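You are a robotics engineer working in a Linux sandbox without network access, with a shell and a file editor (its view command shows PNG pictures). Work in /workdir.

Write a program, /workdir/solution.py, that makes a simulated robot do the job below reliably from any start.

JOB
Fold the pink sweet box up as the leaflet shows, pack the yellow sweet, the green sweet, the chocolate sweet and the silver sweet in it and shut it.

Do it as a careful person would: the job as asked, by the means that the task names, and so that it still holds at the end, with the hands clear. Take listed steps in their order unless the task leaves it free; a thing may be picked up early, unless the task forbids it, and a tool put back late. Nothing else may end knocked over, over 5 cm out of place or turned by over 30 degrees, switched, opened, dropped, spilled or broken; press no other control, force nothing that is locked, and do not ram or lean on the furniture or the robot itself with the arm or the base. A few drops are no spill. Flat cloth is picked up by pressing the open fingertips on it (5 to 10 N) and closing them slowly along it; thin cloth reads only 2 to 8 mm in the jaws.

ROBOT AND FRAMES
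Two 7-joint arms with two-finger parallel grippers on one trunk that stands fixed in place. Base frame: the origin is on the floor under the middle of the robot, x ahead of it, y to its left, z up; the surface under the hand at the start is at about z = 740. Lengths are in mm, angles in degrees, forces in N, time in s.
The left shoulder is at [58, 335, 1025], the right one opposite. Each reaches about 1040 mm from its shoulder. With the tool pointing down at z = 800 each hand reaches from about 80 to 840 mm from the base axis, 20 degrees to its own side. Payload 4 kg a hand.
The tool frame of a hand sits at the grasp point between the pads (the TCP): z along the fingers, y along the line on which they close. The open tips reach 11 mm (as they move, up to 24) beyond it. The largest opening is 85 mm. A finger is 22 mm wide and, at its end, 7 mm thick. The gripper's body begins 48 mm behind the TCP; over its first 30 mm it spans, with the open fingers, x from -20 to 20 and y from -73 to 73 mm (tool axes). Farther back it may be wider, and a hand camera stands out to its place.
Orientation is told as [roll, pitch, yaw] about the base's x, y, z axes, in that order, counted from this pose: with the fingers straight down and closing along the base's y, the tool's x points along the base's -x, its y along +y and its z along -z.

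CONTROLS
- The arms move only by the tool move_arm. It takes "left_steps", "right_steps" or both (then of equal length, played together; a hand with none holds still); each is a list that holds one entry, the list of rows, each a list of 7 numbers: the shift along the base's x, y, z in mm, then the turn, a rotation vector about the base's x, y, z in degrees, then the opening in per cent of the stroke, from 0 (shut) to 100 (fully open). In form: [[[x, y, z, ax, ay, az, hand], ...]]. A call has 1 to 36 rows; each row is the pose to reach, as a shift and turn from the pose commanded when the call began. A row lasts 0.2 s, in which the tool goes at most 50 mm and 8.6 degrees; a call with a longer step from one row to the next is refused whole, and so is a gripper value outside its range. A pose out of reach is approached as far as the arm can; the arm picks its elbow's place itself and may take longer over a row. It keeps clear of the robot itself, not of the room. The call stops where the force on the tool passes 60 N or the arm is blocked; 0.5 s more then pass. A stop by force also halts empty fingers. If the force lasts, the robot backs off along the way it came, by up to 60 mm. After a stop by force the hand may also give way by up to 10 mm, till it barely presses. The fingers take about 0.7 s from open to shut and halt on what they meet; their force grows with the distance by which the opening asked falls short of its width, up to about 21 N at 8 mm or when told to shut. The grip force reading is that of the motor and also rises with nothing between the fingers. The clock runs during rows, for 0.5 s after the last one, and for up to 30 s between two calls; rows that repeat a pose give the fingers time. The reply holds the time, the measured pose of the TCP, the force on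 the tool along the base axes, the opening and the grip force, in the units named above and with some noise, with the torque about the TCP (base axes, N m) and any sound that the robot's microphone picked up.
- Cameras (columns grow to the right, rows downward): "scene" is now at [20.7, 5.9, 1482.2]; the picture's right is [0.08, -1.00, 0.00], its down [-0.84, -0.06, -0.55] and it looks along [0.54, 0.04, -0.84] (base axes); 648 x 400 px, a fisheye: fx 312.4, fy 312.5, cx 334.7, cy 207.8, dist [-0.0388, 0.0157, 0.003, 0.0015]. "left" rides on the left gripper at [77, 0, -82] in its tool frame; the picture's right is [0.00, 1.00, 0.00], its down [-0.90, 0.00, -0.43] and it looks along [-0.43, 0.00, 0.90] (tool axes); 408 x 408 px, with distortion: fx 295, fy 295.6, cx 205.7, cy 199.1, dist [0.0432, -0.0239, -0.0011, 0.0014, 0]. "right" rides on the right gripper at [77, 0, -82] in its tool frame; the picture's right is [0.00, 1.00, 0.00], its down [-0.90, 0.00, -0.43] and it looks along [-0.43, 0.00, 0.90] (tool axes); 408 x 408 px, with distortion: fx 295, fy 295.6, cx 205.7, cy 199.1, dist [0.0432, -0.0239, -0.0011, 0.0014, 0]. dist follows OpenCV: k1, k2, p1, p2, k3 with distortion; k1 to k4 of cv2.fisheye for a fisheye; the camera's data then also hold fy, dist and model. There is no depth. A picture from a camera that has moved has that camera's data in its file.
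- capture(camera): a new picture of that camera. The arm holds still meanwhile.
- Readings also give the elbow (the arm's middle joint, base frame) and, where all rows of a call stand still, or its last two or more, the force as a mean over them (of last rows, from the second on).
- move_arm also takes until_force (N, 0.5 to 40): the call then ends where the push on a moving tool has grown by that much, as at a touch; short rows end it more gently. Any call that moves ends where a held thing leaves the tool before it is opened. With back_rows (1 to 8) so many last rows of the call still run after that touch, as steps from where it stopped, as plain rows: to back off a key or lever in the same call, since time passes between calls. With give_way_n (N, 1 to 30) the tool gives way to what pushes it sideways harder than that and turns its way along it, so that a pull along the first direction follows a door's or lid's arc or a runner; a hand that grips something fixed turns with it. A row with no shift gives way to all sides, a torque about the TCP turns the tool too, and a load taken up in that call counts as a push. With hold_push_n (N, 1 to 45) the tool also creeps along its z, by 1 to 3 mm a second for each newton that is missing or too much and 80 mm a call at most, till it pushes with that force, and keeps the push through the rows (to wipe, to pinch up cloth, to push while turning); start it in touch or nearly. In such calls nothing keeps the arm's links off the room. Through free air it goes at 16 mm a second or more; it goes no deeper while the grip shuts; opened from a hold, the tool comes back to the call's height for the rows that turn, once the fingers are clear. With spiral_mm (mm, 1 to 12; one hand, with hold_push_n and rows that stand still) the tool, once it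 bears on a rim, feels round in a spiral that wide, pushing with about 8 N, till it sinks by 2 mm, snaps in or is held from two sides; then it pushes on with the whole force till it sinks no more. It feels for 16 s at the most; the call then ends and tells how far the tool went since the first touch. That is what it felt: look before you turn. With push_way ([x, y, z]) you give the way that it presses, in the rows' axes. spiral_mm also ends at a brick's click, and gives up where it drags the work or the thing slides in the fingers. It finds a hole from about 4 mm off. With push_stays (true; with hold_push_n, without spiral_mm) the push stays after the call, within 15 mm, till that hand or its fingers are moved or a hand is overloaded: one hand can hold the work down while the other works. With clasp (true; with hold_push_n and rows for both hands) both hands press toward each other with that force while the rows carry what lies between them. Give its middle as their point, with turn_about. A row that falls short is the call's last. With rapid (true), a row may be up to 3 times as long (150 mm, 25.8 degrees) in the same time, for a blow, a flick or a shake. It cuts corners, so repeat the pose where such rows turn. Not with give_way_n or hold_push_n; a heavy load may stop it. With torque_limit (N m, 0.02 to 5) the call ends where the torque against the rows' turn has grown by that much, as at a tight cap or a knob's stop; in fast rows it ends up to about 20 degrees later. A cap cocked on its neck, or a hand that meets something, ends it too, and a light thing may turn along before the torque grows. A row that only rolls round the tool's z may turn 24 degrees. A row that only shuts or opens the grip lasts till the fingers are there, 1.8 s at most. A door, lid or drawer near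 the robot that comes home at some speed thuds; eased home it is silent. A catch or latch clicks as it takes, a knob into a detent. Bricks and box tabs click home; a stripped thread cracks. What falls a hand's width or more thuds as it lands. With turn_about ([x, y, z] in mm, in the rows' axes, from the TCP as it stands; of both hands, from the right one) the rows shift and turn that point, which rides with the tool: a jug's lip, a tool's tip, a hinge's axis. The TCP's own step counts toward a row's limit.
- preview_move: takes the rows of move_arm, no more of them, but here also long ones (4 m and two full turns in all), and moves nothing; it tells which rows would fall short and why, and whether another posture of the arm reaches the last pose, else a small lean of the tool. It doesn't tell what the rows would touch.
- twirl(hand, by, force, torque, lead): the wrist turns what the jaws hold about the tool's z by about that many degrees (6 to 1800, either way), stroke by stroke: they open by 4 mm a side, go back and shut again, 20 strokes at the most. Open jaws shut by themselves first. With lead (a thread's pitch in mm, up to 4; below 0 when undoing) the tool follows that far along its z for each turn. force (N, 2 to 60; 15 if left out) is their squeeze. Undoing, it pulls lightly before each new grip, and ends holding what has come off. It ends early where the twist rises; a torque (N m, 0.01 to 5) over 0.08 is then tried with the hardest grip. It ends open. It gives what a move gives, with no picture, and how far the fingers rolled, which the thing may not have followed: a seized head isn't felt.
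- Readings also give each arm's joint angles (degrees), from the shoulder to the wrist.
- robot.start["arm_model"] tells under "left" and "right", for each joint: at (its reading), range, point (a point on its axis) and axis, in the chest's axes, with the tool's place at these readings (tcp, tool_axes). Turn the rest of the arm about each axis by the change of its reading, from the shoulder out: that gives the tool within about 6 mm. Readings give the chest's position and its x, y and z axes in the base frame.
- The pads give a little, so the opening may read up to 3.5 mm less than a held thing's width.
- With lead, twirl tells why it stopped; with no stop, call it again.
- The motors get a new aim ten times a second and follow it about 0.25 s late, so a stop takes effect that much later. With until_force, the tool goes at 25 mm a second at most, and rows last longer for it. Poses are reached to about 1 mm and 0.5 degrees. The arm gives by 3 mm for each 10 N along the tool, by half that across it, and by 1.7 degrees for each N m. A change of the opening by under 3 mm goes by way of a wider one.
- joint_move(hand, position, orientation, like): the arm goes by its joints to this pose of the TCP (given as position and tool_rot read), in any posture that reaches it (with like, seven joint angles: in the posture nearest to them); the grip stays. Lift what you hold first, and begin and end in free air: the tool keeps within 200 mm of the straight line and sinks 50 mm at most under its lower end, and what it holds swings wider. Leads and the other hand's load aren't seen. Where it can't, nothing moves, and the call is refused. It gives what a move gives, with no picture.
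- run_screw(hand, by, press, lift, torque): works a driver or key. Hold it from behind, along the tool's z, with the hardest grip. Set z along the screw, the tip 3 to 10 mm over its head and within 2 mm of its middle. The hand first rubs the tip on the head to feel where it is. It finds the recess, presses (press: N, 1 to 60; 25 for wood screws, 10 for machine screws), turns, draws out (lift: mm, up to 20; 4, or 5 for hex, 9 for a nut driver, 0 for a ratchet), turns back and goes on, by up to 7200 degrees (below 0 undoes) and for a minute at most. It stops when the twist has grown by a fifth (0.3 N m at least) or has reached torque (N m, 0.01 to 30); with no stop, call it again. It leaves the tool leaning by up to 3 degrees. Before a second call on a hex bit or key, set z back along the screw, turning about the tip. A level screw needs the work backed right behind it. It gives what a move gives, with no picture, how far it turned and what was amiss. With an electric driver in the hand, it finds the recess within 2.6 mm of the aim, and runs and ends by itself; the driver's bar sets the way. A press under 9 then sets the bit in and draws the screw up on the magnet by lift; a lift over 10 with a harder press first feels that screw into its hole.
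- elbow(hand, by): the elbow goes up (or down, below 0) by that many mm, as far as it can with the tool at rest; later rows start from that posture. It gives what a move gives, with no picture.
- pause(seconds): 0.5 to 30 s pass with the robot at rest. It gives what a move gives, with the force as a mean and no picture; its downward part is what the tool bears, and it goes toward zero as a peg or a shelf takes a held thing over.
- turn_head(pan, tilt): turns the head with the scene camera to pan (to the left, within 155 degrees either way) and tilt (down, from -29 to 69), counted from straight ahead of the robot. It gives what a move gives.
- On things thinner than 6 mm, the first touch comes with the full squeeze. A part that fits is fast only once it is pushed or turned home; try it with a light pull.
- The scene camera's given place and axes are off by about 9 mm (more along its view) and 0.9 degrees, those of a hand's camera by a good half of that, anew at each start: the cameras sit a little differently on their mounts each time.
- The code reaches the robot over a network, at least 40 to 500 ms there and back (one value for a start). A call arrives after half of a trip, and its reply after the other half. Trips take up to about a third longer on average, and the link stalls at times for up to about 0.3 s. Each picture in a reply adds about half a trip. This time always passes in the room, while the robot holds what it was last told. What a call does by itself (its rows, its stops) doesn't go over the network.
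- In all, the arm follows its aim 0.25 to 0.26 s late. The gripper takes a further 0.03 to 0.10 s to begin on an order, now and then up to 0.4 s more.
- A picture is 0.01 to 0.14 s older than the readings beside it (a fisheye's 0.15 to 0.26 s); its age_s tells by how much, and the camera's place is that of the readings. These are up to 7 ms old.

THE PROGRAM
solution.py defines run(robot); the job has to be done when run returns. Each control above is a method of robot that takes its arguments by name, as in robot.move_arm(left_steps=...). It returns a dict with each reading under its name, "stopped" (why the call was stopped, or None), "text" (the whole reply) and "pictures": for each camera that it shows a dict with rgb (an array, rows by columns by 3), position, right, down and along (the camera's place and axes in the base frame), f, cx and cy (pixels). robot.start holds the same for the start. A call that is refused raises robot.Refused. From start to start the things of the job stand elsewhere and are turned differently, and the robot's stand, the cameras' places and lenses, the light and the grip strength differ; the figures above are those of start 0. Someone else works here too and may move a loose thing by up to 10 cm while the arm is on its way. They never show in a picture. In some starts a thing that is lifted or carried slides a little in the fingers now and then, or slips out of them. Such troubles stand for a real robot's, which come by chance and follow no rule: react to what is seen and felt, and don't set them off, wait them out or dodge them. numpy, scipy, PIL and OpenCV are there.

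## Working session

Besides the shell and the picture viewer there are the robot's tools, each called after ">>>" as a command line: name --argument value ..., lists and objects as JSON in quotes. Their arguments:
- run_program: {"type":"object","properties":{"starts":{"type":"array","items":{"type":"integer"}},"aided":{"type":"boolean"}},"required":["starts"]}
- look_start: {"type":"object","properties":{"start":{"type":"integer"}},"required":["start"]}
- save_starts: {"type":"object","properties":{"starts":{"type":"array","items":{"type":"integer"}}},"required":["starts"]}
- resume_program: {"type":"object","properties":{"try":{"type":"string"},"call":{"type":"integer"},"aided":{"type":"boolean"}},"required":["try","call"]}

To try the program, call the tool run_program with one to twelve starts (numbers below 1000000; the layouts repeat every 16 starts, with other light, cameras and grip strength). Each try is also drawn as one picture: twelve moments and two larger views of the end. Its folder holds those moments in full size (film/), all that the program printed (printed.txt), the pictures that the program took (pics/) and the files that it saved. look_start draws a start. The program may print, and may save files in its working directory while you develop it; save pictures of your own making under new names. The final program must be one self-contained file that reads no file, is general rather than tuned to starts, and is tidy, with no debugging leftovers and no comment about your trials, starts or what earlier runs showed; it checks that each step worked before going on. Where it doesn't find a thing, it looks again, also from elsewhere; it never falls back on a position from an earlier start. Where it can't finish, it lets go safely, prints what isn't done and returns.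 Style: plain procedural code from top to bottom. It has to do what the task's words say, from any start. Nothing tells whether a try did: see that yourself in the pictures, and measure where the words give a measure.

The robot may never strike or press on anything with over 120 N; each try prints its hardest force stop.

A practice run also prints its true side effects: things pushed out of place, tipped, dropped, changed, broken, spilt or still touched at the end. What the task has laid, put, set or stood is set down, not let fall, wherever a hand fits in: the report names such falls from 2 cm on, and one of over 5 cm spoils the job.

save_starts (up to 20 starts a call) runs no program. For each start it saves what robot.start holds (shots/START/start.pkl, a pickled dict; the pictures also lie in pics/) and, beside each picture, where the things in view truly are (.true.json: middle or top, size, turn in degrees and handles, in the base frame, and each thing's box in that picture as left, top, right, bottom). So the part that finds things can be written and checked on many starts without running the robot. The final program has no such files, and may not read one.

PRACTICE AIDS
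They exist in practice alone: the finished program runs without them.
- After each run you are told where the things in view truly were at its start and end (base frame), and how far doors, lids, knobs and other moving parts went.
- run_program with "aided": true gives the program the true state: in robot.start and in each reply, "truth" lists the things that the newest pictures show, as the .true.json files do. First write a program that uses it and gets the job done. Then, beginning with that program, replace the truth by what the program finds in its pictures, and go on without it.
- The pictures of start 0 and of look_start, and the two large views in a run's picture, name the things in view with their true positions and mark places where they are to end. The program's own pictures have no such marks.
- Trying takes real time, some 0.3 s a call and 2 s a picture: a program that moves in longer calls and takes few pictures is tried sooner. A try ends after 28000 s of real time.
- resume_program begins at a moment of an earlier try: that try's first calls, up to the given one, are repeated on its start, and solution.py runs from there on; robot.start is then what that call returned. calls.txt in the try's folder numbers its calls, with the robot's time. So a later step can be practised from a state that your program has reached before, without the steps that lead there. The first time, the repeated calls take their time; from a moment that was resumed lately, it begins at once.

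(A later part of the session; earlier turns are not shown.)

```bash
cd /workdir; cat build.sh; wc -l src/*; cat src/a_head.py src/f_shut.py src/z_run.py
```

```text
#!/bin/bash
cd /workdir; cat src/*.py > solution.py; for x in "$@"; do cat src/$x.txt >> solution.py; done; python3 -m py_compile solution.py && wc -l solution.py
  123 src/a_head.py
  258 src/b_vision.py
  276 src/c_move.py
  271 src/d_fold.py
   86 src/debug.txt
  137 src/e_pack.py
  104 src/f_shut.py
    1 src/x1.txt
   20 src/x2.txt
   18 src/x3.txt
    1 src/x4.txt
    8 src/x5.txt
   51 src/z_run.py
 1354 total
"""Fold the pink sweet box, pack the four sweets in it and shut it.

Box frame: the origin is on the table under the middle of the box's base, v points to the
front wall, u to the side away from the robot, z up.  Lengths in mm, angles in degrees.
"""
import cv2
import numpy as np
from scipy.optimize import least_squares
from scipy.spatial.transform import Rotation

TABLE = 740.0
UP = np.array([0.0, 0.0, 1.0])
HANDS = ('left', 'right')
SHOULDERS = {'left': np.array([60, 335, 1025]), 'right': np.array([60, -335, 1025])}
FINGERS_DOWN = np.diag([-1.0, 1.0, -1.0])
HALF_FINGER = 11.8
ENDS = {'near': -1, 'far': 1}

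# A shape: outline, the turns that tell it apart, the heights between which it shows its colour
# and the ways to grip it (turn, width).
SWEETS = {
    'yellow': ([21 * np.array([np.cos(a), np.sin(a)]) for a in np.arange(24) * np.pi / 12], [0], (12, 15),
               [(a, 42) for a in range(0, 180, 15)]),
    'green': ([(-23, 17), (23, 17), (23, -17), (-23, -17)], range(0, 180, 3), (16, 22), [(0, 34), (90, 46)]),
    'chocolate': ([(-20, 20), (20, 20), (20, -20), (-20, -20)], range(0, 90, 3), (18, 22),
                  [(0, 40), (90, 40)]),
    'silver': ([(-22.8, 15.4), (10.3, 15.4), (22.8, -15.4), (-10.3, -15.4)], range(0, 180, 3), (21, 21),
               [(0, 31), (-68, 31)])}
ON_EDGE = ([(-20, 9), (20, 9), (20, -9), (-20, -9)], range(0, 180, 6), (33, 38), [(0, 18), (90, 44)])
SLOTS = {'yellow': (33, -31), 'green': (-33, -30), 'chocolate': (-33, 27), 'silver': (33, 26)}

NOW = {}        # 'robot', the box's 'place' (x, y, yaw), its working place 'home', 'clicked', 'carrying'
READ = {}       # the newest readings
AIM = {}        # hand: commanded position, rotation and opening
MOUNT = {}      # camera: measured error of its mount (shift, turn) in its own axes
WOOD = {}       # camera: the table's colour in its pictures
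FOLDS = {}      # panel: the angle at which it stands
UNSURE = set()  # panels whose angle is known only roughly
PACKED = []     # the sweets that lie in their slots


class Failed(Exception):
    """A step did not work, also when tried again."""


def cs(angle):
    """Cosine and sine."""
    return np.array([np.cos(np.radians(angle)), np.sin(np.radians(angle))])


def turn(*rotvec):
    """The matrix of a rotation vector."""
    return Rotation.from_rotvec(np.array(rotvec, float), degrees=True).as_matrix()


def wrap(angle, period=360):
    return (angle + period / 2) % period - period / 2


def to_world(points, place=None):
    x, y, yaw = NOW['place'] if place is None else place
    return np.asarray(points, float) @ turn(0, 0, yaw).T + [x, y, TABLE]


def to_box(points):
    x, y, yaw = NOW['place']
    return (np.asarray(points, float) - [x, y, TABLE]) @ turn(0, 0, yaw)


# ---------------------------------------------------------------- the box's shape

def both_halves(half):
    """An outline from its half on the +u side."""
    return half + [(-u, v) for u, v in reversed(half)]


def along_outline(corners, spacing=5.0):
    """Evenly spaced points round a polygon."""
    corners = np.array(corners, float)
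    return np.vstack([np.linspace(a, b, int(np.linalg.norm(b - a) / spacing) + 1, endpoint=False)
                      for a, b in zip(corners, np.roll(corners, -1, axis=0))])


def panel_list():
    """Each panel of the flat blank: name, parent's index, point on its hinge, way out, outline."""
    panels = [
        ('base', None, (0, 0), (0, 1), both_halves([(91.5, -76.5), (91.5, 76.5)])),
        ('front', 0, (0, 76.5), (0, 1), both_halves([(91.8, 76.5), (91.8, 127.6)])),
        ('top', 1, (0, 127.6), (0, 1), both_halves([(89, 127.6), (89, 134.4)])),
        ('inner', 2, (0, 134.4), (0, 1), both_halves(
            [(89, 134.4), (86, 182.5), (69, 182.5), (66, 185.5), (35, 185.5), (32, 182.5)])),
        ('back', 0, (0, -76.5), (0, -1), both_halves([(91.5, -76.5), (91.5, -127.6)])),
        ('lid', 4, (0, -127.6), (0, -1), both_halves([(87.5, -127.6), (87.5, -271.4)])),
        ('flap', 5, (0, -271.4), (0, -1), both_halves([(82, -271.4), (70.5, -313.6)]))]
    wing = [(87.5, -134), (102, -141), (117, -159), (128.8, -181), (128.8, -247), (87.5, -263.5)]
    ear = [(94, 73.2), (140.7, 73.2), (140.7, 112), (131, 131.5), (94, 131.5)]
    for end, s in ENDS.items():
        side = len(panels)
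        panels.append((end + ' side', 0, (s * 91.5, 0), (s, 0),
                       [(s * 91.5, -73.2), (s * 142.6, -73.2), (s * 142.6, 73.2), (s * 91.5, 73.2)]))
        panels.append((end + ' front ear', side, (0, 73.2), (0, 1), [(s * u, v) for u, v in ear]))
        panels.append((end + ' back ear', side, (0, -73.2), (0, -1), [(s * u, -v) for u, v in ear]))
        panels.append((end + ' wing', 5, (s * 87.5, 0), (s, 0), [(s * u, v) for u, v in wing]))
    return [(*panel[:4], along_outline(panel[4])) for panel in panels]


PANELS = panel_list()


def box_faces(folds):
    """Name and outline, in the box frame, of both faces of every panel at these fold angles."""
    frames, faces = [], []
    for name, parent, hinge, way, outline in PANELS:
        rot, shift = (np.eye(3), np.zeros(3)) if parent is None else frames[parent]
        hinge = np.array([*hinge, 1.0])
        fold = turn(*np.cross([*way, 0], UP) * folds.get(name, 0))
        rot, shift = rot @ fold, shift + rot @ (hinge - fold @ hinge)
        frames.append((rot, shift))
        for z in (0.0, 2.0):
            faces.append((name, np.c_[outline, np.full(len(outline), z)] @ rot.T + shift))
    return faces


# ---------------------------------------------------------------- shutting the lid

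def lid_point(back, lid, along):
    """The point (v, z) of the lid this far from its hinge, at these angles of back wall and lid."""
    return [-76.5, 1] + 51.1 * way_back(back) + along * way_back(back + lid)


def on_lid(back, lid, gap=0):
    """Shut right fingers with their nearer edge on the outside of the lid."""
    along, lean, u = (np.interp(back + lid, [30, end], span)
                      for end, span in ((90, [120, 105]), (153, [-50, -25]), (90, [0, -40])))
    normal, across = way_back(back + lid - 90), cs(-lean)
    edge = HALF_FINGER * np.clip(6 * normal @ across, -1, 1) * across
    return pose(u, *(lid_point(back, lid, along) + normal * (1 + gap) + edge), -90, lean)


def on_flap(lid, flap, gap=0):
    """Open left fingers with the outer pad's end on the flap, the back wall being upright."""
    point = lid_point(90, lid, 143.8) + 18 * way_back(90 + lid + flap) + (1 + gap) * way_back(lid + flap)
    return fork(*point, 40, 20)


def measure_lid():
    """Find the box and the angles at which its back wall and its lid stand."""
    move(left=pose(0, 130, 200, 90, 0, 100), right=pose(0, -320, 230, -90, -20, 100))
    views = [look(camera) for camera in ('scene', *HANDS)]

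    def folds(pair):
        return {**FOLDS, 'back': pair[0], 'lid': pair[1], 'flap': 56 if sum(pair) < 160 else 268 - sum(pair)}

    pairs = [(back, lid) for back in range(18, 67, 6) for lid in range(-4, 65, 8)]
    pairs += [(88, lid) for lid in range(74, 95, 4)]
    for _ in range(2):
        NOW['place'] = fit_box(views, NOW['place'], (30, 12, 6))[0]
        FOLDS.update(folds(min(pairs, key=lambda pair: mismatch(views, NOW['place'], folds(pair)))))
    return FOLDS['back'], FOLDS['lid'], mismatch(views, NOW['place'], FOLDS)


def push_lid_over(back, lid):
    """The right hand brings the back wall upright and the lid over; the left takes it by the flap."""
    hold_box('left', (0, 73, 49), 42, 15, (0, -360, 200, -90, -30))
    position, rot, _ = on_lid(back, lid, 18)
    go('right', [(position - 90 * rot[:, 2], rot, 0), (position, rot, 0), on_lid(back, lid)], 25)
    go('right', [on_lid(b, lid) for b in np.arange(back, 90, 5)]
       + [on_lid(90, a) for a in (*np.arange(lid, 63, 4), 63)], hold=1)
    lift_off('left', 130)
    go('left', [fork(165, 150, 40, 20), on_flap(62, 52, 35), on_flap(62, 53, 8)], 25)
    go('left', on_flap(62, 54), 4, hold=1)


def tuck_flap():
    """With the right hand behind the back wall, bend the flap and guide it in behind the front wall."""
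    go('right', [on_lid(90, 63, 25), pose(0, -115, 130, -90, -10), pose(0, -115, 30, -90, -10),
                 pose(0, -100, 30, -90)], 25)
    go('right', pose(0, -90, 30, -90), 5, hold=1)
    flaps = np.arange(58, 99, 4)
    move(left=[pushing('left', on_flap(np.interp(a, [54, 102], [62, 69]), a),
                       [0, *way_back(66 + a) * (50 - a) / 9]) for a in flaps],
         right=[pushing('right', AIM['right'], [0, (a - 54) / 10, 0]) for a in flaps], hold=1)
    for _ in range(4):
        pad = tip('left')[1:] + READ['left_gripper_width'] / 2 * cs(-20)
        back = tip('right')[1] + HALF_FINGER
        if abs(pad[0] - back - 140) < 0.7:
            break
        go('left', shifted('left', dv=0.9 * (140 + back - pad[0])), hold=2)
    go('left', shifted('left', dv=0.8, dz=72 - pad[1]), 3, hold=1)
    go('left', shifted('left', dv=1.5, dz=-10), 3, hold=1)
    NOW['place'] = np.r_[to_world([0, back + 77.5, 0])[:2], NOW['place'][2]]


def press_lid():
    """The outer finger passes in front of the box while the inner one presses the lid home."""
    go('left', [fork(78, 59, 40, 20), fork(83, 54, 40, 20)], 3, hold=1)
    go('left', fork(84, 36, 40, 20), 3, hold=2)
    go('right', [shifted('right', dv=-20), shifted('right', dv=-60, dz=130)], 20)
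    go('left', shifted('left', dv=3, dz=20), 2)
    go('left', shifted('left', dv=60, dz=100))


def seat_lid():
    """Press a lid that is all but shut down to its stop."""
    go('left', [pose(0, 130, 200, 90), pose(0, 50, 85, 90)])
    go('left', pose(0, 50, 45, 90), 3, hold=2)
    go('left', pose(0, 50, 100, 90), 5)


def shut_lid():
    """Shut the lid, again if need be, till the pictures show it shut with the hands clear."""
    wanted = 94
    for tries_left in range(4, -1, -1):
        back, lid, wrong = measure_lid()
        if back > 80 and lid >= wanted and wrong < 0.15:
            return
        if not tries_left:
            raise Failed('the lid did not stay shut')
        if back > 80:
            seat_lid()
            wanted = 86
        else:
            push_lid_over(back, lid)
            tuck_flap()
            press_lid()


# ---------------------------------------------------------------- the job

def let_go():
    """Set down what is carried, free what is pinched and draw both hands back."""
    for hand in HANDS:
        try:
            resync(hand)
            if hand == 'left' and NOW.get('carrying'):
                lower()
                release()
            if READ[hand + '_gripper_width'] > AIM[hand][2] * 0.85 + 1:
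                go(hand, (*AIM[hand][:2], min(100, READ[hand + '_gripper_width'] / 0.85 + 15)), hold=2)
            position, rot, opening = AIM[hand]
            if position[2] < TABLE + 200:
                go(hand, (position - 120 * rot[:, 2], rot, opening), 15)
            go_by_joints(hand, AIM[hand])
        except (Failed, NOW['robot'].Refused) as trouble:
            print('The %s hand could not be drawn back: %s.' % (hand, trouble))


def persist(step):
    """Do a step; after trouble let go and take it up again where it stands.  Gives the lasting trouble."""
    for _ in range(3):
        try:
            step()
            return None
        except (Failed, NOW['robot'].Refused) as error:
            trouble = str(error)
            let_go()
    return trouble


def run(robot):
    for state in (NOW, READ, AIM, MOUNT, WOOD, FOLDS, UNSURE, PACKED):
        state.clear()
    NOW['robot'] = robot
    READ.update(robot.start)
    for hand in HANDS:
        AIM[hand] = (*measured(hand), 100)
    stages = {'finding the box': [get_ready, survey, slide_blank],
              'folding it up': [fold_far_side, fold_near_side, fold_front, fold_back_ears, crease_lid,
                                raise_back_wall],
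              'packing the sweets': [pack_sweets],
              'shutting the lid': [shut_lid]}
    for done, steps in enumerate(stages.values()):
        for step in steps:
            trouble = persist(step)
            if trouble:
                print('Stopped, as %s. Not done: %s.' % (trouble, ', '.join(list(stages)[done:])))
                return
    print('The box is folded, packed and shut.')
```

```bash
cd /workdir; cat src/c_move.py src/d_fold.py
```

```text
# ---------------------------------------------------------------- moving the hands

def measured(hand):
    angles = Rotation.from_euler('xyz', READ[hand + '_tool_rot'], degrees=True)
    return np.array(READ[hand + '_position'], float), angles.as_matrix() @ FINGERS_DOWN


def resync(hand):
    """After a stop the robot counts from the measured pose."""
    AIM[hand] = (*measured(hand), AIM[hand][2])


def tip_length(opening):
    """How far the fingertips reach beyond the TCP."""
    return 24 - 13 * (opening / 100) ** 2


def tip(hand):
    """Where the middle of the fingertips is, in the box frame."""
    position, rot = measured(hand)
    return to_box(position + rot[:, 2] * tip_length(AIM[hand][2]))


def force(hand):
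    """The force on the tool, in the box frame."""
    return np.array(READ[hand + '_wrist_force']) @ turn(0, 0, NOW['place'][2])


def world_pose(point, camera, opening=0, tilt=np.eye(3)):
    """Fingertips down at a point of the base frame, the hand's camera toward this bearing."""
    rot = tilt @ turn(0, 0, camera + 180) @ FINGERS_DOWN
    return np.asarray(point, float) - rot[:, 2] * tip_length(opening), rot, opening


def pose(u, v, z, camera, lean=0, opening=0, lean_u=0):
    """Fingertips at a point of the box frame, the hand leaning toward +v and toward +u."""
    tilt = turn(0, 0, NOW['place'][2]) @ turn(-lean, lean_u, 0)
    return world_pose(to_world([u, v, z]), camera, opening, tilt)


def least_lean(hand, goal, most):
    """The least lean at which the pose goal(lean) keeps the wrist far enough from its shoulder."""
    for lean in range(most):
        position, rot, _ = goal(lean)
        if np.linalg.norm(position - 280 * rot[:, 2] - SHOULDERS[hand]) > 262:
            return lean
    return most


def shifted(hand, du=0, dv=0, dz=0):
    """The commanded pose, shifted along the box's axes."""
    position, rot, opening = AIM[hand]
    return position + turn(0, 0, NOW['place'][2]) @ [du, dv, dz], rot, opening


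def compliance(hand):
    """How far the tool gives for each newton (mm/N), from the arm's posture."""
    model = NOW['robot'].start['arm_model'][hand]
    position, tool = measured(hand)
    rot, shift = np.array(READ['chest axes']).T, np.array(READ['chest position'])
    levers = []
    for point, axis, zero, angle in zip(model['point'], model['axis'], model['at'],
                                        READ[hand + '_joint angles']):
        point, axis = rot @ point + shift, rot @ axis
        levers.append(np.cross(axis, position - point))
        swing = turn(*axis * (angle - zero))
        rot, shift = swing @ rot, swing @ (shift - point) + point
    levers = np.array(levers)
    joints = np.diag([1.1e-6] * 4 + [1.8e-6] * 3)
    return levers.T @ joints @ levers + 0.18 * np.outer(tool[:, 2], tool[:, 2]) + 0.12 * np.eye(3)


def pushing(hand, goal, push):
    """The pose to command so that the hand, held up at goal, pushes with this force (box frame)."""
    return goal[0] + compliance(hand) @ turn(0, 0, NOW['place'][2]) @ push, goal[1], goal[2]


def turn_between(a, b):
    return Rotation.from_matrix(b[1] @ a[1].T).as_rotvec(degrees=True)


def rows_between(start, goal, step):
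    """Poses for each hand that lead from start to goal in steps that a row can take."""
    count = int(np.ceil(max(max(1, np.linalg.norm(goal[h][0] - start[h][0]) / step,
                                np.linalg.norm(turn_between(start[h], goal[h])) / 8) for h in goal)))
    return [{h: (start[h][0] + (goal[h][0] - start[h][0]) * share,
                 turn(*turn_between(start[h], goal[h]) * share) @ start[h][1], goal[h][2]) for h in goal}
            for share in np.arange(1, count + 1) / count]


def move(step=45, hold=0, left=None, right=None, **options):
    """Lead the hands through a pose or a list of poses; True if a touch ended the move early."""
    paths = {hand: path if isinstance(path, list) else [path]
             for hand, path in zip(HANDS, (left, right)) if path is not None}
    rows = [AIM]
    for i in range(max(map(len, paths.values()))):
        goal = {hand: path[min(i, len(path) - 1)] for hand, path in paths.items()}
        rows += rows_between(rows[-1], goal, step)
    rows = rows[1:] + rows[-1:] * hold
    for _ in range(12):
        far = any(np.linalg.norm(turn_between(AIM[h], row[h])) > 165 for row in rows[:36] for h in paths)
        batch = rows[:20 if far else 36]
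        steps = {h + '_steps': [[[float(x) for x in (*(row[h][0] - AIM[h][0]),
                                                     *turn_between(AIM[h], row[h]), row[h][2])]
                                 for row in batch]] for h in paths}
        READ.update(NOW['robot'].move_arm(**steps, **options))
        AIM.update(batch[-1])
        if 'click' in READ['text']:
            NOW['clicked'] = True
        done = len(batch)
        for hand in paths:
            if hand + ' hand out of reach' in READ['text']:
                if np.linalg.norm(measured(hand)[0] - AIM[hand][0]) > 3:
                    resync(hand)
        if READ['stopped']:
            for hand in paths:
                resync(hand)
            if 'left the tool' in READ['text'] and not NOW.get('carrying'):
                done = int(READ['text'].split('stopped in row ')[1].split()[0])
            elif 'until_force' in options:
                return True
            else:
                raise Failed('a move was stopped (%s)' % READ['stopped'])
        if done >= len(rows):
            return False
        rows = rows_between(AIM, rows[done], 45) + rows[done + 1:]
    raise Failed('a move did not get to its end')


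def go(hand, path, step=45, hold=0, **options):
    return move(step, hold, **{hand: path}, **options)


def go_by_joints(hand, goal, like=None):
    """Move in free air to an absolute pose, which also makes AIM exact again."""
    angles = Rotation.from_matrix(goal[1] @ FINGERS_DOWN).as_euler('xyz', degrees=True)
    READ.update(NOW['robot'].joint_move(
        hand=hand, position=[float(x) for x in goal[0]], orientation=[float(a) for a in angles],
        like=like or [float(a) for a in READ[hand + '_joint angles']]))
    AIM[hand] = (goal[0], goal[1], AIM[hand][2])


def press_down(hand, newtons, height):
    """Lower the shut fingers onto the card and leave them pressing; False if it isn't at this height."""
    touched = go(hand, shifted(hand, dz=height - 6 - tip(hand)[2]), 4, until_force=3)
    if not touched or abs(tip(hand)[2] - height) > 6:
        return False
    way = compliance(hand) @ -UP
    way /= np.linalg.norm(way)
    go(hand, AIM[hand], hold=7, hold_push_n=float(-newtons * way[2]), push_stays=True,
       push_way=[float(x) for x in way])
    return True


def lift_off(hand, height=90):
    """Take the pressure off without dragging the card, and draw the hand back to this height."""
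    position, rot, opening = AIM[hand]
    unloaded = position + compliance(hand) @ READ[hand + '_wrist_force']
    go(hand, [(unloaded, rot, opening), (unloaded + 12 * UP, rot, opening)], 8, hold=1)
    resync(hand)
    go(hand, (AIM[hand][0] + rot[:, 2] / rot[2, 2] * max(1, height - tip(hand)[2]), rot, opening))
    go_by_joints(hand, AIM[hand])


# ---------------------------------------------------------------- finding the box and laying it right

def park(opening=0):
    move(left=world_pose([400, 230, 1020], 90, opening), right=world_pose([400, -430, 1020], -90, opening))


def get_ready():
    """Bring both hands into postures from which they can turn freely over the table."""
    NOW['robot'].turn_head(pan=-8, tilt=55)
    move(left=(np.array([420.0, 200, 1050]), *AIM['left'][1:]),
         right=(np.array([420.0, -250, 1050]), *AIM['right'][1:]))
    go_by_joints('left', world_pose([420, 200, 1030], 90), [-30, 30, -20, 90, 10, 70, -90])
    go_by_joints('right', world_pose([420, -300, 1030], -90), [30, 30, -20, 90, 10, 70, -130])


def survey():
    """Find the flat blank, measure the cameras' mounts on it and choose the working place."""
    for pan in (-8, -30, 15, -8):
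        NOW['robot'].turn_head(pan=pan, tilt=55)
        park(100)
        MOUNT.clear()
        views = [look('scene')]
        place = search_box(views[0], range(-180, 180, 6))
        if place is None:
            continue
        middle = to_world([0, -60, 0], place)
        for height, left, right in ((220, 90, -90), (180, 0, 0), (90, 80, -90)):
            move(left=world_pose(middle + [0, 140, height], left, 100),
                 right=world_pose(middle + [0, -140, height], right, 100))
            views += [look('left'), look('right')]
        place = fit_box(views[:5], place, (36, 16), calibrate=True)[0]
        place = fit_box(views, place, (10, 5, 4), calibrate=True)[0]
        if max(mismatch([view], place, FOLDS) for view in views) < 0.15:
            NOW['place'] = place
            NOW['home'] = working_place(views[0])
            return
    raise Failed('the flat box was not found')


def locate(*cameras):
    """Look where the box is now; gives the pictures and how far it lies from where it was."""
    views = [look(camera) for camera in ('scene', *cameras)]
    before = NOW['place']
    place = fit_box(views, before)[0]
    if mismatch(views[:1], place, FOLDS) > 0.12:
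        guess = search_box(views[0], before[2] + np.arange(-60, 61, 6))
        if guess is not None:
            place = min(place, fit_box(views, guess)[0], key=lambda p: mismatch(views, p, FOLDS))
    if mismatch(views, place, FOLDS) > 0.35:
        raise Failed('the box is not to be seen as it should be')
    NOW['place'] = place
    return views, distance(place, before)


def inspect(hand, name, angles):
    """Look at which of these angles a panel stands, and whether the held box has crept."""
    views = [look('scene'), look(hand)]
    UNSURE.add(name)
    measure_fold(views, name, angles)
    NOW['place'] = fit_box(views, NOW['place'])[0]
    return measure_fold(views, name, angles)


def distance(place, other):
    """About how far the box's edges lie apart at two places."""
    return np.linalg.norm(place[:2] - other[:2]) + 2.5 * abs(wrap(place[2] - other[2]))


def slide_blank():
    """Slide the flat blank to the working place between two fingertips in corners of its outline."""
    corners = {'left': (-95, 143.3, -1, 1, 90), 'right': (121.5, -143.3, 1, -0.5, -90)}
    for _ in range(6):
        start, home = NOW['place'], NOW['home']
        if distance(start, home) < 12:
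            return
        change = np.r_[home[:2] - start[:2], np.clip(wrap(home[2] - start[2]), -45, 45)]

        def in_corners(*stops):
            places = [(out, z, start + share * change) for out, z, share in stops]
            return {hand: [world_pose(to_world([u + du * out, v + dv * out, z], place), camera + place[2])
                           for out, z, place in places]
                    for hand, (u, v, du, dv, camera) in corners.items()}

        move(**in_corners((10, 130, 0)))
        if locate(*HANDS)[1] > 8:
            continue
        move(**in_corners((8, 12, 0)))
        move(3, hold=1, **in_corners((8, -1.5, 0), (-1, -1.5, 0)))
        move(10, hold=2, **in_corners(*[(-1, -1.5, share) for share in np.linspace(0, 1, 13)[1:]]))
        move(4, **in_corners((7, -1, 1), (7, 10, 1)))
        move(**in_corners((7, 130, 1)))
        NOW['place'] = start + change
        locate(*HANDS)
    raise Failed('the box could not be slid to a free place')


def hold_box(hand, spot, lean, newtons, other):
    """Press the box on the table at a spot (u, v, z), the other hand waiting at its pose other."""
    camera = 90 if hand == 'left' else -90
    free = HANDS[hand == 'left']
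    for _ in range(4):
        move(**{hand: pose(*spot[:2], 100, camera, lean), free: pose(*other)})
        if locate(hand)[1] > 8:
            continue
        height = spot[2] + HALF_FINGER * abs(cs(lean)[1])
        go(hand, pose(*spot[:2], height + 10, camera, lean), 30)
        if press_down(hand, newtons, height) and locate(*HANDS)[1] < 8:
            return
        lift_off(hand)
    raise Failed('the box could not be held down')


# ---------------------------------------------------------------- folding

def straight(length):
    """Where the edge of a plain panel is (outward, up) at a fold angle, less a way back along it."""
    return lambda angle, back=0: (length - back) * cs(angle)


def hooked(angle, back=0):
    """The same for the wall top and the inner wall, which share the bend and lift the front wall a little."""
    front = min(8, angle / 4) * np.clip((160 - angle) / 60, 0, 1)
    inner = min(angle / 2, max(14, angle - 150))
    return 51.1 * (cs(front) - [1, 0]) + 6.8 * cs(front + angle - inner) + (48.1 - back) * cs(front + angle)


def meet_edge(hand, hinge, way, length, camera, push, lean=0):
    """Slide the shut fingers along the table till they push on a panel's edge.

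    Gives a function for the pose at which the fingers' side is at (outward, up) from the
    hinge, shifted by dv along v, and pushes with the given force.
    """
    out = np.r_[way, 0.0]

    def at(x, z, fx=0, fz=0, dv=0):
        point = np.r_[hinge[0], hinge[1] + dv, z + 6 * abs(cs(lean)[1])] + out * (x + HALF_FINGER)
        return pushing(hand, pose(*point, camera, lean), fx * out + fz * UP)

    go(hand, at(length + 10, 10), 25)
    go(hand, [at(length + 10, 0, 0, -5), at(length + 1, 0, -3, -5), at(length, 0, -push, -5),
              at(length, 0, -push, -2)], 3, hold=3)
    for i in range(3):
        felt, found = force(hand), (tip(hand)[:2] - hinge) @ way - HALF_FINGER
        if (felt @ out > push - 2 and felt[2] < 3.5) or found < length - 6 or i == 2:
            break
        go(hand, pushing(hand, AIM[hand], (felt @ out - push) * out + (felt[2] - 1.5) * UP), hold=3)
    lag = (to_box(AIM[hand][0]) - to_box(at(found, 0, -felt @ out)[0])) @ out
    offset = found - length if abs(found - length) < 6 else 0
    return lambda x, z, fx=0, fz=0, dv=0: at(x + offset + lag * min(1, abs(fx) / 6), z, fx, fz, dv)


def lifting_arc(at, shape, top, push):
    """Poses that raise an edge by friction while the fingers keep pushing on it."""
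    poses = []
    for angle in np.r_[1.5, 4, 8:top + 1:5.5]:
        (c, s), rub = cs(angle), min(3, angle / 5)
        poses.append(at(*shape(angle), -push * c - rub * s, -0.6 * push * s + rub * c))
    return poses


def crease(hand, name, hinge, way, length, camera, end, squeeze, shape=None, lean=0, push=12, dv=0):
    """Raise a flat panel and bend it over to the angle end, from which it springs back part of the way.

    A first stroke lifts the edge off the table; a second one, dv aside, gets behind the panel.
    """
    shape = shape or straight(length)
    rest = 0.6 * end - 8
    if FOLDS.get(name, 0) >= rest:
        return

    def behind(angle, load=3):
        c, s = cs(angle)
        if angle <= 90:
            x, z = shape(angle)
            return at(x + 1, max(2, z - 13), -load - 7 * c * c, 1.5 * c, dv)
        x, z = shape(angle, 10)
        return at(x + s, z + 1 - c, -load * s, load * c, dv)

    for harder in (0, 2, 3, 1, 3):
        at = meet_edge(hand, hinge, way, length, camera, push + harder, lean)
        go(hand, lifting_arc(at, shape, 47, push + harder), hold=1)
        again = [at(length - 2, length * 0.6), at(length + 6, length * 0.4)]
        again += [at(length + 6, z, dv=dv) for z in (3, 2)]
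        go(hand, again + [behind(a) for a in (8, 8, 8, *range(14, min(110, end) + 1, 6))], 15, hold=1)
        go(hand, [behind(a, 3 + (squeeze - 3) * max(0, a - 140) / max(1, end - 140))
                  for a in (*range(117, end, 7), end)], hold=5)
        away = [at(x, z, dv=dv) for x, z in ((14, length - 8), (25, length + 25), (50, 100))]
        go(hand, [behind(a, 0) for a in range(end, 90, -14)] + away)
        if inspect(hand, name, (rest, 0.55 * rest, 0.25 * rest, 0)) == rest:
            return
    raise Failed('the %s could not be folded' % name)


def fold_side(end, hand, v):
    """Crease a side so far that it springs back to upright; this bends its ears outward."""
    ears = (end + ' front ear', end + ' back ear')
    FOLDS.update(dict.fromkeys(ears, -37))
    UNSURE.update(ears)
    crease(hand, end + ' side', (ENDS[end] * 91.5, v), (ENDS[end], 0), 51, 0, 162, 24)


def fold_far_side():
    hold_box('left', (0, 40, 2), 30, 35, (150, -50, 100, 0))
    fold_side('far', 'right', -30)
    go('right', [pose(100, -120, 120, 0), pose(0, -150, 120, -90)])
    lift_off('left')
    go('left', pose(-60, 140, 110, 45))


def fold_near_side():
    hold_box('right', (0, -30, 2), -30, 35, (-150, 60, 100, 0))
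    fold_side('near', 'left', 40)
    go('left', [pose(-110, 110, 110, 0), pose(-60, 150, 110, 90)])
    lift_off('right')


def turn_ear(hand, end, wall):
    """Sweep an ear of a standing side round its upright crease, well into the box."""
    name, su, sv = '%s %s ear' % (end, wall), ENDS[end], 1 if wall == 'front' else -1
    if FOLDS[name] > 0:
        return

    def behind(angle, z=15):
        c, s = cs(angle)
        along, normal = np.array([-su * s, sv * c]), np.array([su * c, sv * s])
        u, v = [su * 92, sv * 73.2] + 40 * along + normal * (10 * abs(c) + 11 * abs(s))
        lean = least_lean(hand, lambda a: pose(u, v, 15, 90 * sv, lean_u=a), 15)
        return pose(u, v, z, 90 * sv, lean_u=lean)

    for _ in range(3):
        go(hand, [behind(-66, 80), behind(-66)], 30)
        go(hand, [behind(a) for a in (*range(-50, 150, 12), 150)], hold=2)
        go(hand, [behind(a) for a in (*range(150, 60, -15), 55)] + [behind(55, 110)])
        if inspect(hand, name, (81, -37)) > 0:
            return
    raise Failed('the %s could not be turned in' % name)


def fork(v, z, width, lean):
    """Open fingers astride the front wall, the outer pad's end at (v, z)."""
    c, s = cs(lean)
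    return pose(0, v - width / 2 * c, z + width / 2 * s, 0, lean, float(np.clip(width / 0.85, 0, 100)))


def lift_front_wall():
    """Bend the front wall up far enough for a finger to get under it."""
    if FOLDS.get('front', 0) > 0:
        return
    for _ in range(3):
        go('left', [pose(0, 175, 90, 90), pose(0, 170, 20, 90)])
        at = meet_edge('left', (0, 76.5), (0, 1), 52, 90, 10)
        go('left', lifting_arc(at, straight(52), 54, 10), hold=1)
        go('left', [at(50, 31), at(60, 21)], 15)
        go('left', pose(0, 170, 90, 90))
        if inspect('left', 'front', (22, 0)) > 0:
            return
    raise Failed('the front wall could not be raised')


def roll_front_wall(start):
    """One finger raises the front wall from the angle start, the other turns the inner wall down."""
    def under_wall(angle):
        if angle < 60:
            return [77.5, 1] + 51.1 * cs(angle) - 15 * cs(60)
        return [77.5, 1] + 36 * cs(angle)

    def over_inner_wall(angle):
        c, s = cs(angle)
        v, z = [69.7 - s, 52 + c] - np.interp(angle, [0, 60], [37, 43]) * cs(angle)
        lean = np.interp(angle, [-35, 0, 60], [40, 25, 0])
        width = (77.5 - v) / cs(lean)[0]
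        return pushing('left', fork(77.5, z - width * cs(lean)[1], width, lean), [0, -2, -4 * c])

    v, z = under_wall(start)
    go('left', [fork(v + 30, 95, 85, 30), fork(v + 25, 45, 85, 30), fork(v + 8, z + 1.5, 85, 30)], 25)
    raising = [pushing('left', fork(*under_wall(a), 85, 30), [0, -4, 0]) for a in range(start, 91, 5)]
    go('left', raising, hold=1)
    above = [pushing('left', fork(77.5, 42, width, 40), [0, -3, 0]) for width in range(85, 50, -6)]
    go('left', above + [over_inner_wall(a) for a in range(-35, 66, 5)], 8, hold=1)


def pinch_front_wall():
    """Pinch the inner wall at its lower edge and draw it up a little, till its tabs are over their slots.

    Then ease the pinch and stroke the wall down, which sends the tabs home.
    """
    for low in (11, 10, 9):
        if READ['left_gripper_width'] > 40:
            return
        go('left', fork(77.5, low, 28, 0), 8, hold=2)
        go('left', shifted('left', dz=np.clip(low - tip('left')[2], -6, 2)), hold=1)
        for v, rise in ((69, 0), (71, 3), (72, 6), (73, 9), (74, 11)):
            go('left', pose(0, v, low + rise, 0), hold=3)
            if READ['left_gripper_width'] < 11:
                go('left', pose(0, tip('left')[1] - 1, 5, 0, 0, 10), 3, hold=4)
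                return
        go('left', pose(0, 71, low, 0), 2, hold=1)


def lock_front_wall():
    """Roll and pinch the front wall till it stands upright and its tabs have clicked into the base."""
    FOLDS.update({'near side': 90, 'far side': 90, 'near front ear': 90, 'far front ear': 90})
    for tries_left in range(5, -1, -1):
        go('left', pose(0, 130, 120, 90))
        if inspect('left', 'front', (90, 70, 50, 22)) == 90:
            go('left', pose(0, 73, 65, 90))
            go('left', pose(0, 73, 47, 90), 3, hold=2)
            go('left', pose(0, 73, 110, 90))
            if NOW.get('clicked'):
                return
        if not tries_left:
            raise Failed('the front wall did not lock')
        NOW['clicked'] = False
        FOLDS.update(top=87, inner=93)
        roll_front_wall(18 if FOLDS['front'] < 40 else 40)
        pinch_front_wall()
        opening = min(100, READ['left_gripper_width'] / 0.85 + 35)
        go('left', (*shifted('left', dz=1)[:2], opening), hold=2)
        go('left', shifted('left', dz=80))


def fold_front():
    """Turn the front ears in, crease the wall top and roll the front wall over the ears."""
    hold_box('right', (0, -30, 2), -30, 35, (-60, 150, 110, 90))
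    for end in ENDS:
        turn_ear('left', end, 'front')
    go('left', pose(0, 200, 80, 90))
    crease('left', 'top', (0, 127.6), (0, 1), 54.9, 90, 145, 4, hooked)
    lift_front_wall()
    lock_front_wall()
    UNSURE.intersection_update({'near back ear', 'far back ear'})
    lift_off('right')


def fold_back_ears():
    """Turn the back ears in."""
    hold_box('left', (0, 0, 2), 20, 35, (0, -150, 100, -90))
    for end in ENDS:
        turn_ear('right', end, 'back')
    go('right', pose(60, -240, 100, -90))
    lift_off('left', 110)


def crease_lid():
    """Crease the wings square.  The flap keeps some spring: that is what holds the lid shut."""
    hold_box('left', (0, -150, 2), 25, 35, (140, -250, 100, 0))
    for end, s in (('far', 1), ('near', -1)):
        lean = -least_lean('right', lambda a: pose(s * 148, -195, 3, 0, -a), 36)
        go('right', [pose(s * 50, -280, 100, 0, lean), pose(s * 146, -235, 80, 0, lean)])
        crease('right', end + ' wing', (s * 87.5, -195), (s, 0), 40, 0, 168, 12, lean=lean, push=15, dv=-30)
    go('right', [pose(-50, -330, 90, 0), pose(0, -340, 50, -90)])
    crease('right', 'flap', (0, -271.4), (0, -1), 42.2, -90, 98, 3)
    lift_off('left', 110)


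def way_back(angle):
    """Direction (v, z) of a panel of the back that has been turned up by this angle in all."""
    return cs(angle) * [-1, 1]


def raise_back_wall():
    """Swing the back wall and the lid up by the near wing; they settle leaning back."""
    def on_wing(angle, opening, out=0):
        v, z = [-76.5, 1] + 137 * way_back(angle) + 10 * way_back(angle + 90) + out * way_back(angle + 60)
        return (*pose(-87, v, z, -90, angle - 30)[:2], opening)

    UNSURE.add('lid')
    for _ in range(3):
        hold_box('left', (45, -15, 2), 25, 25, (0, -340, 150, -90))
        start = FOLDS.get('back', 0)
        go('right', [on_wing(start, 35, 90), on_wing(start, 35)], 25)
        go('right', on_wing(start, 0), hold=1)
        go('right', [on_wing(a, 0) for a in np.arange(75, start, -3)[::-1]], hold=2)
        go('right', [on_wing(a, 0) for a in range(70, 34, -5)], hold=1)
        go('right', on_wing(35, 35), hold=1)
        go('right', on_wing(35, 35, 90), 25)
        go('right', pose(0, -400, 250, -90))
        lift_off('left', 110)
        if inspect('right', 'back', range(0, 50, 4)) > 18:
            return
    raise Failed('the back wall could not be raised')
```

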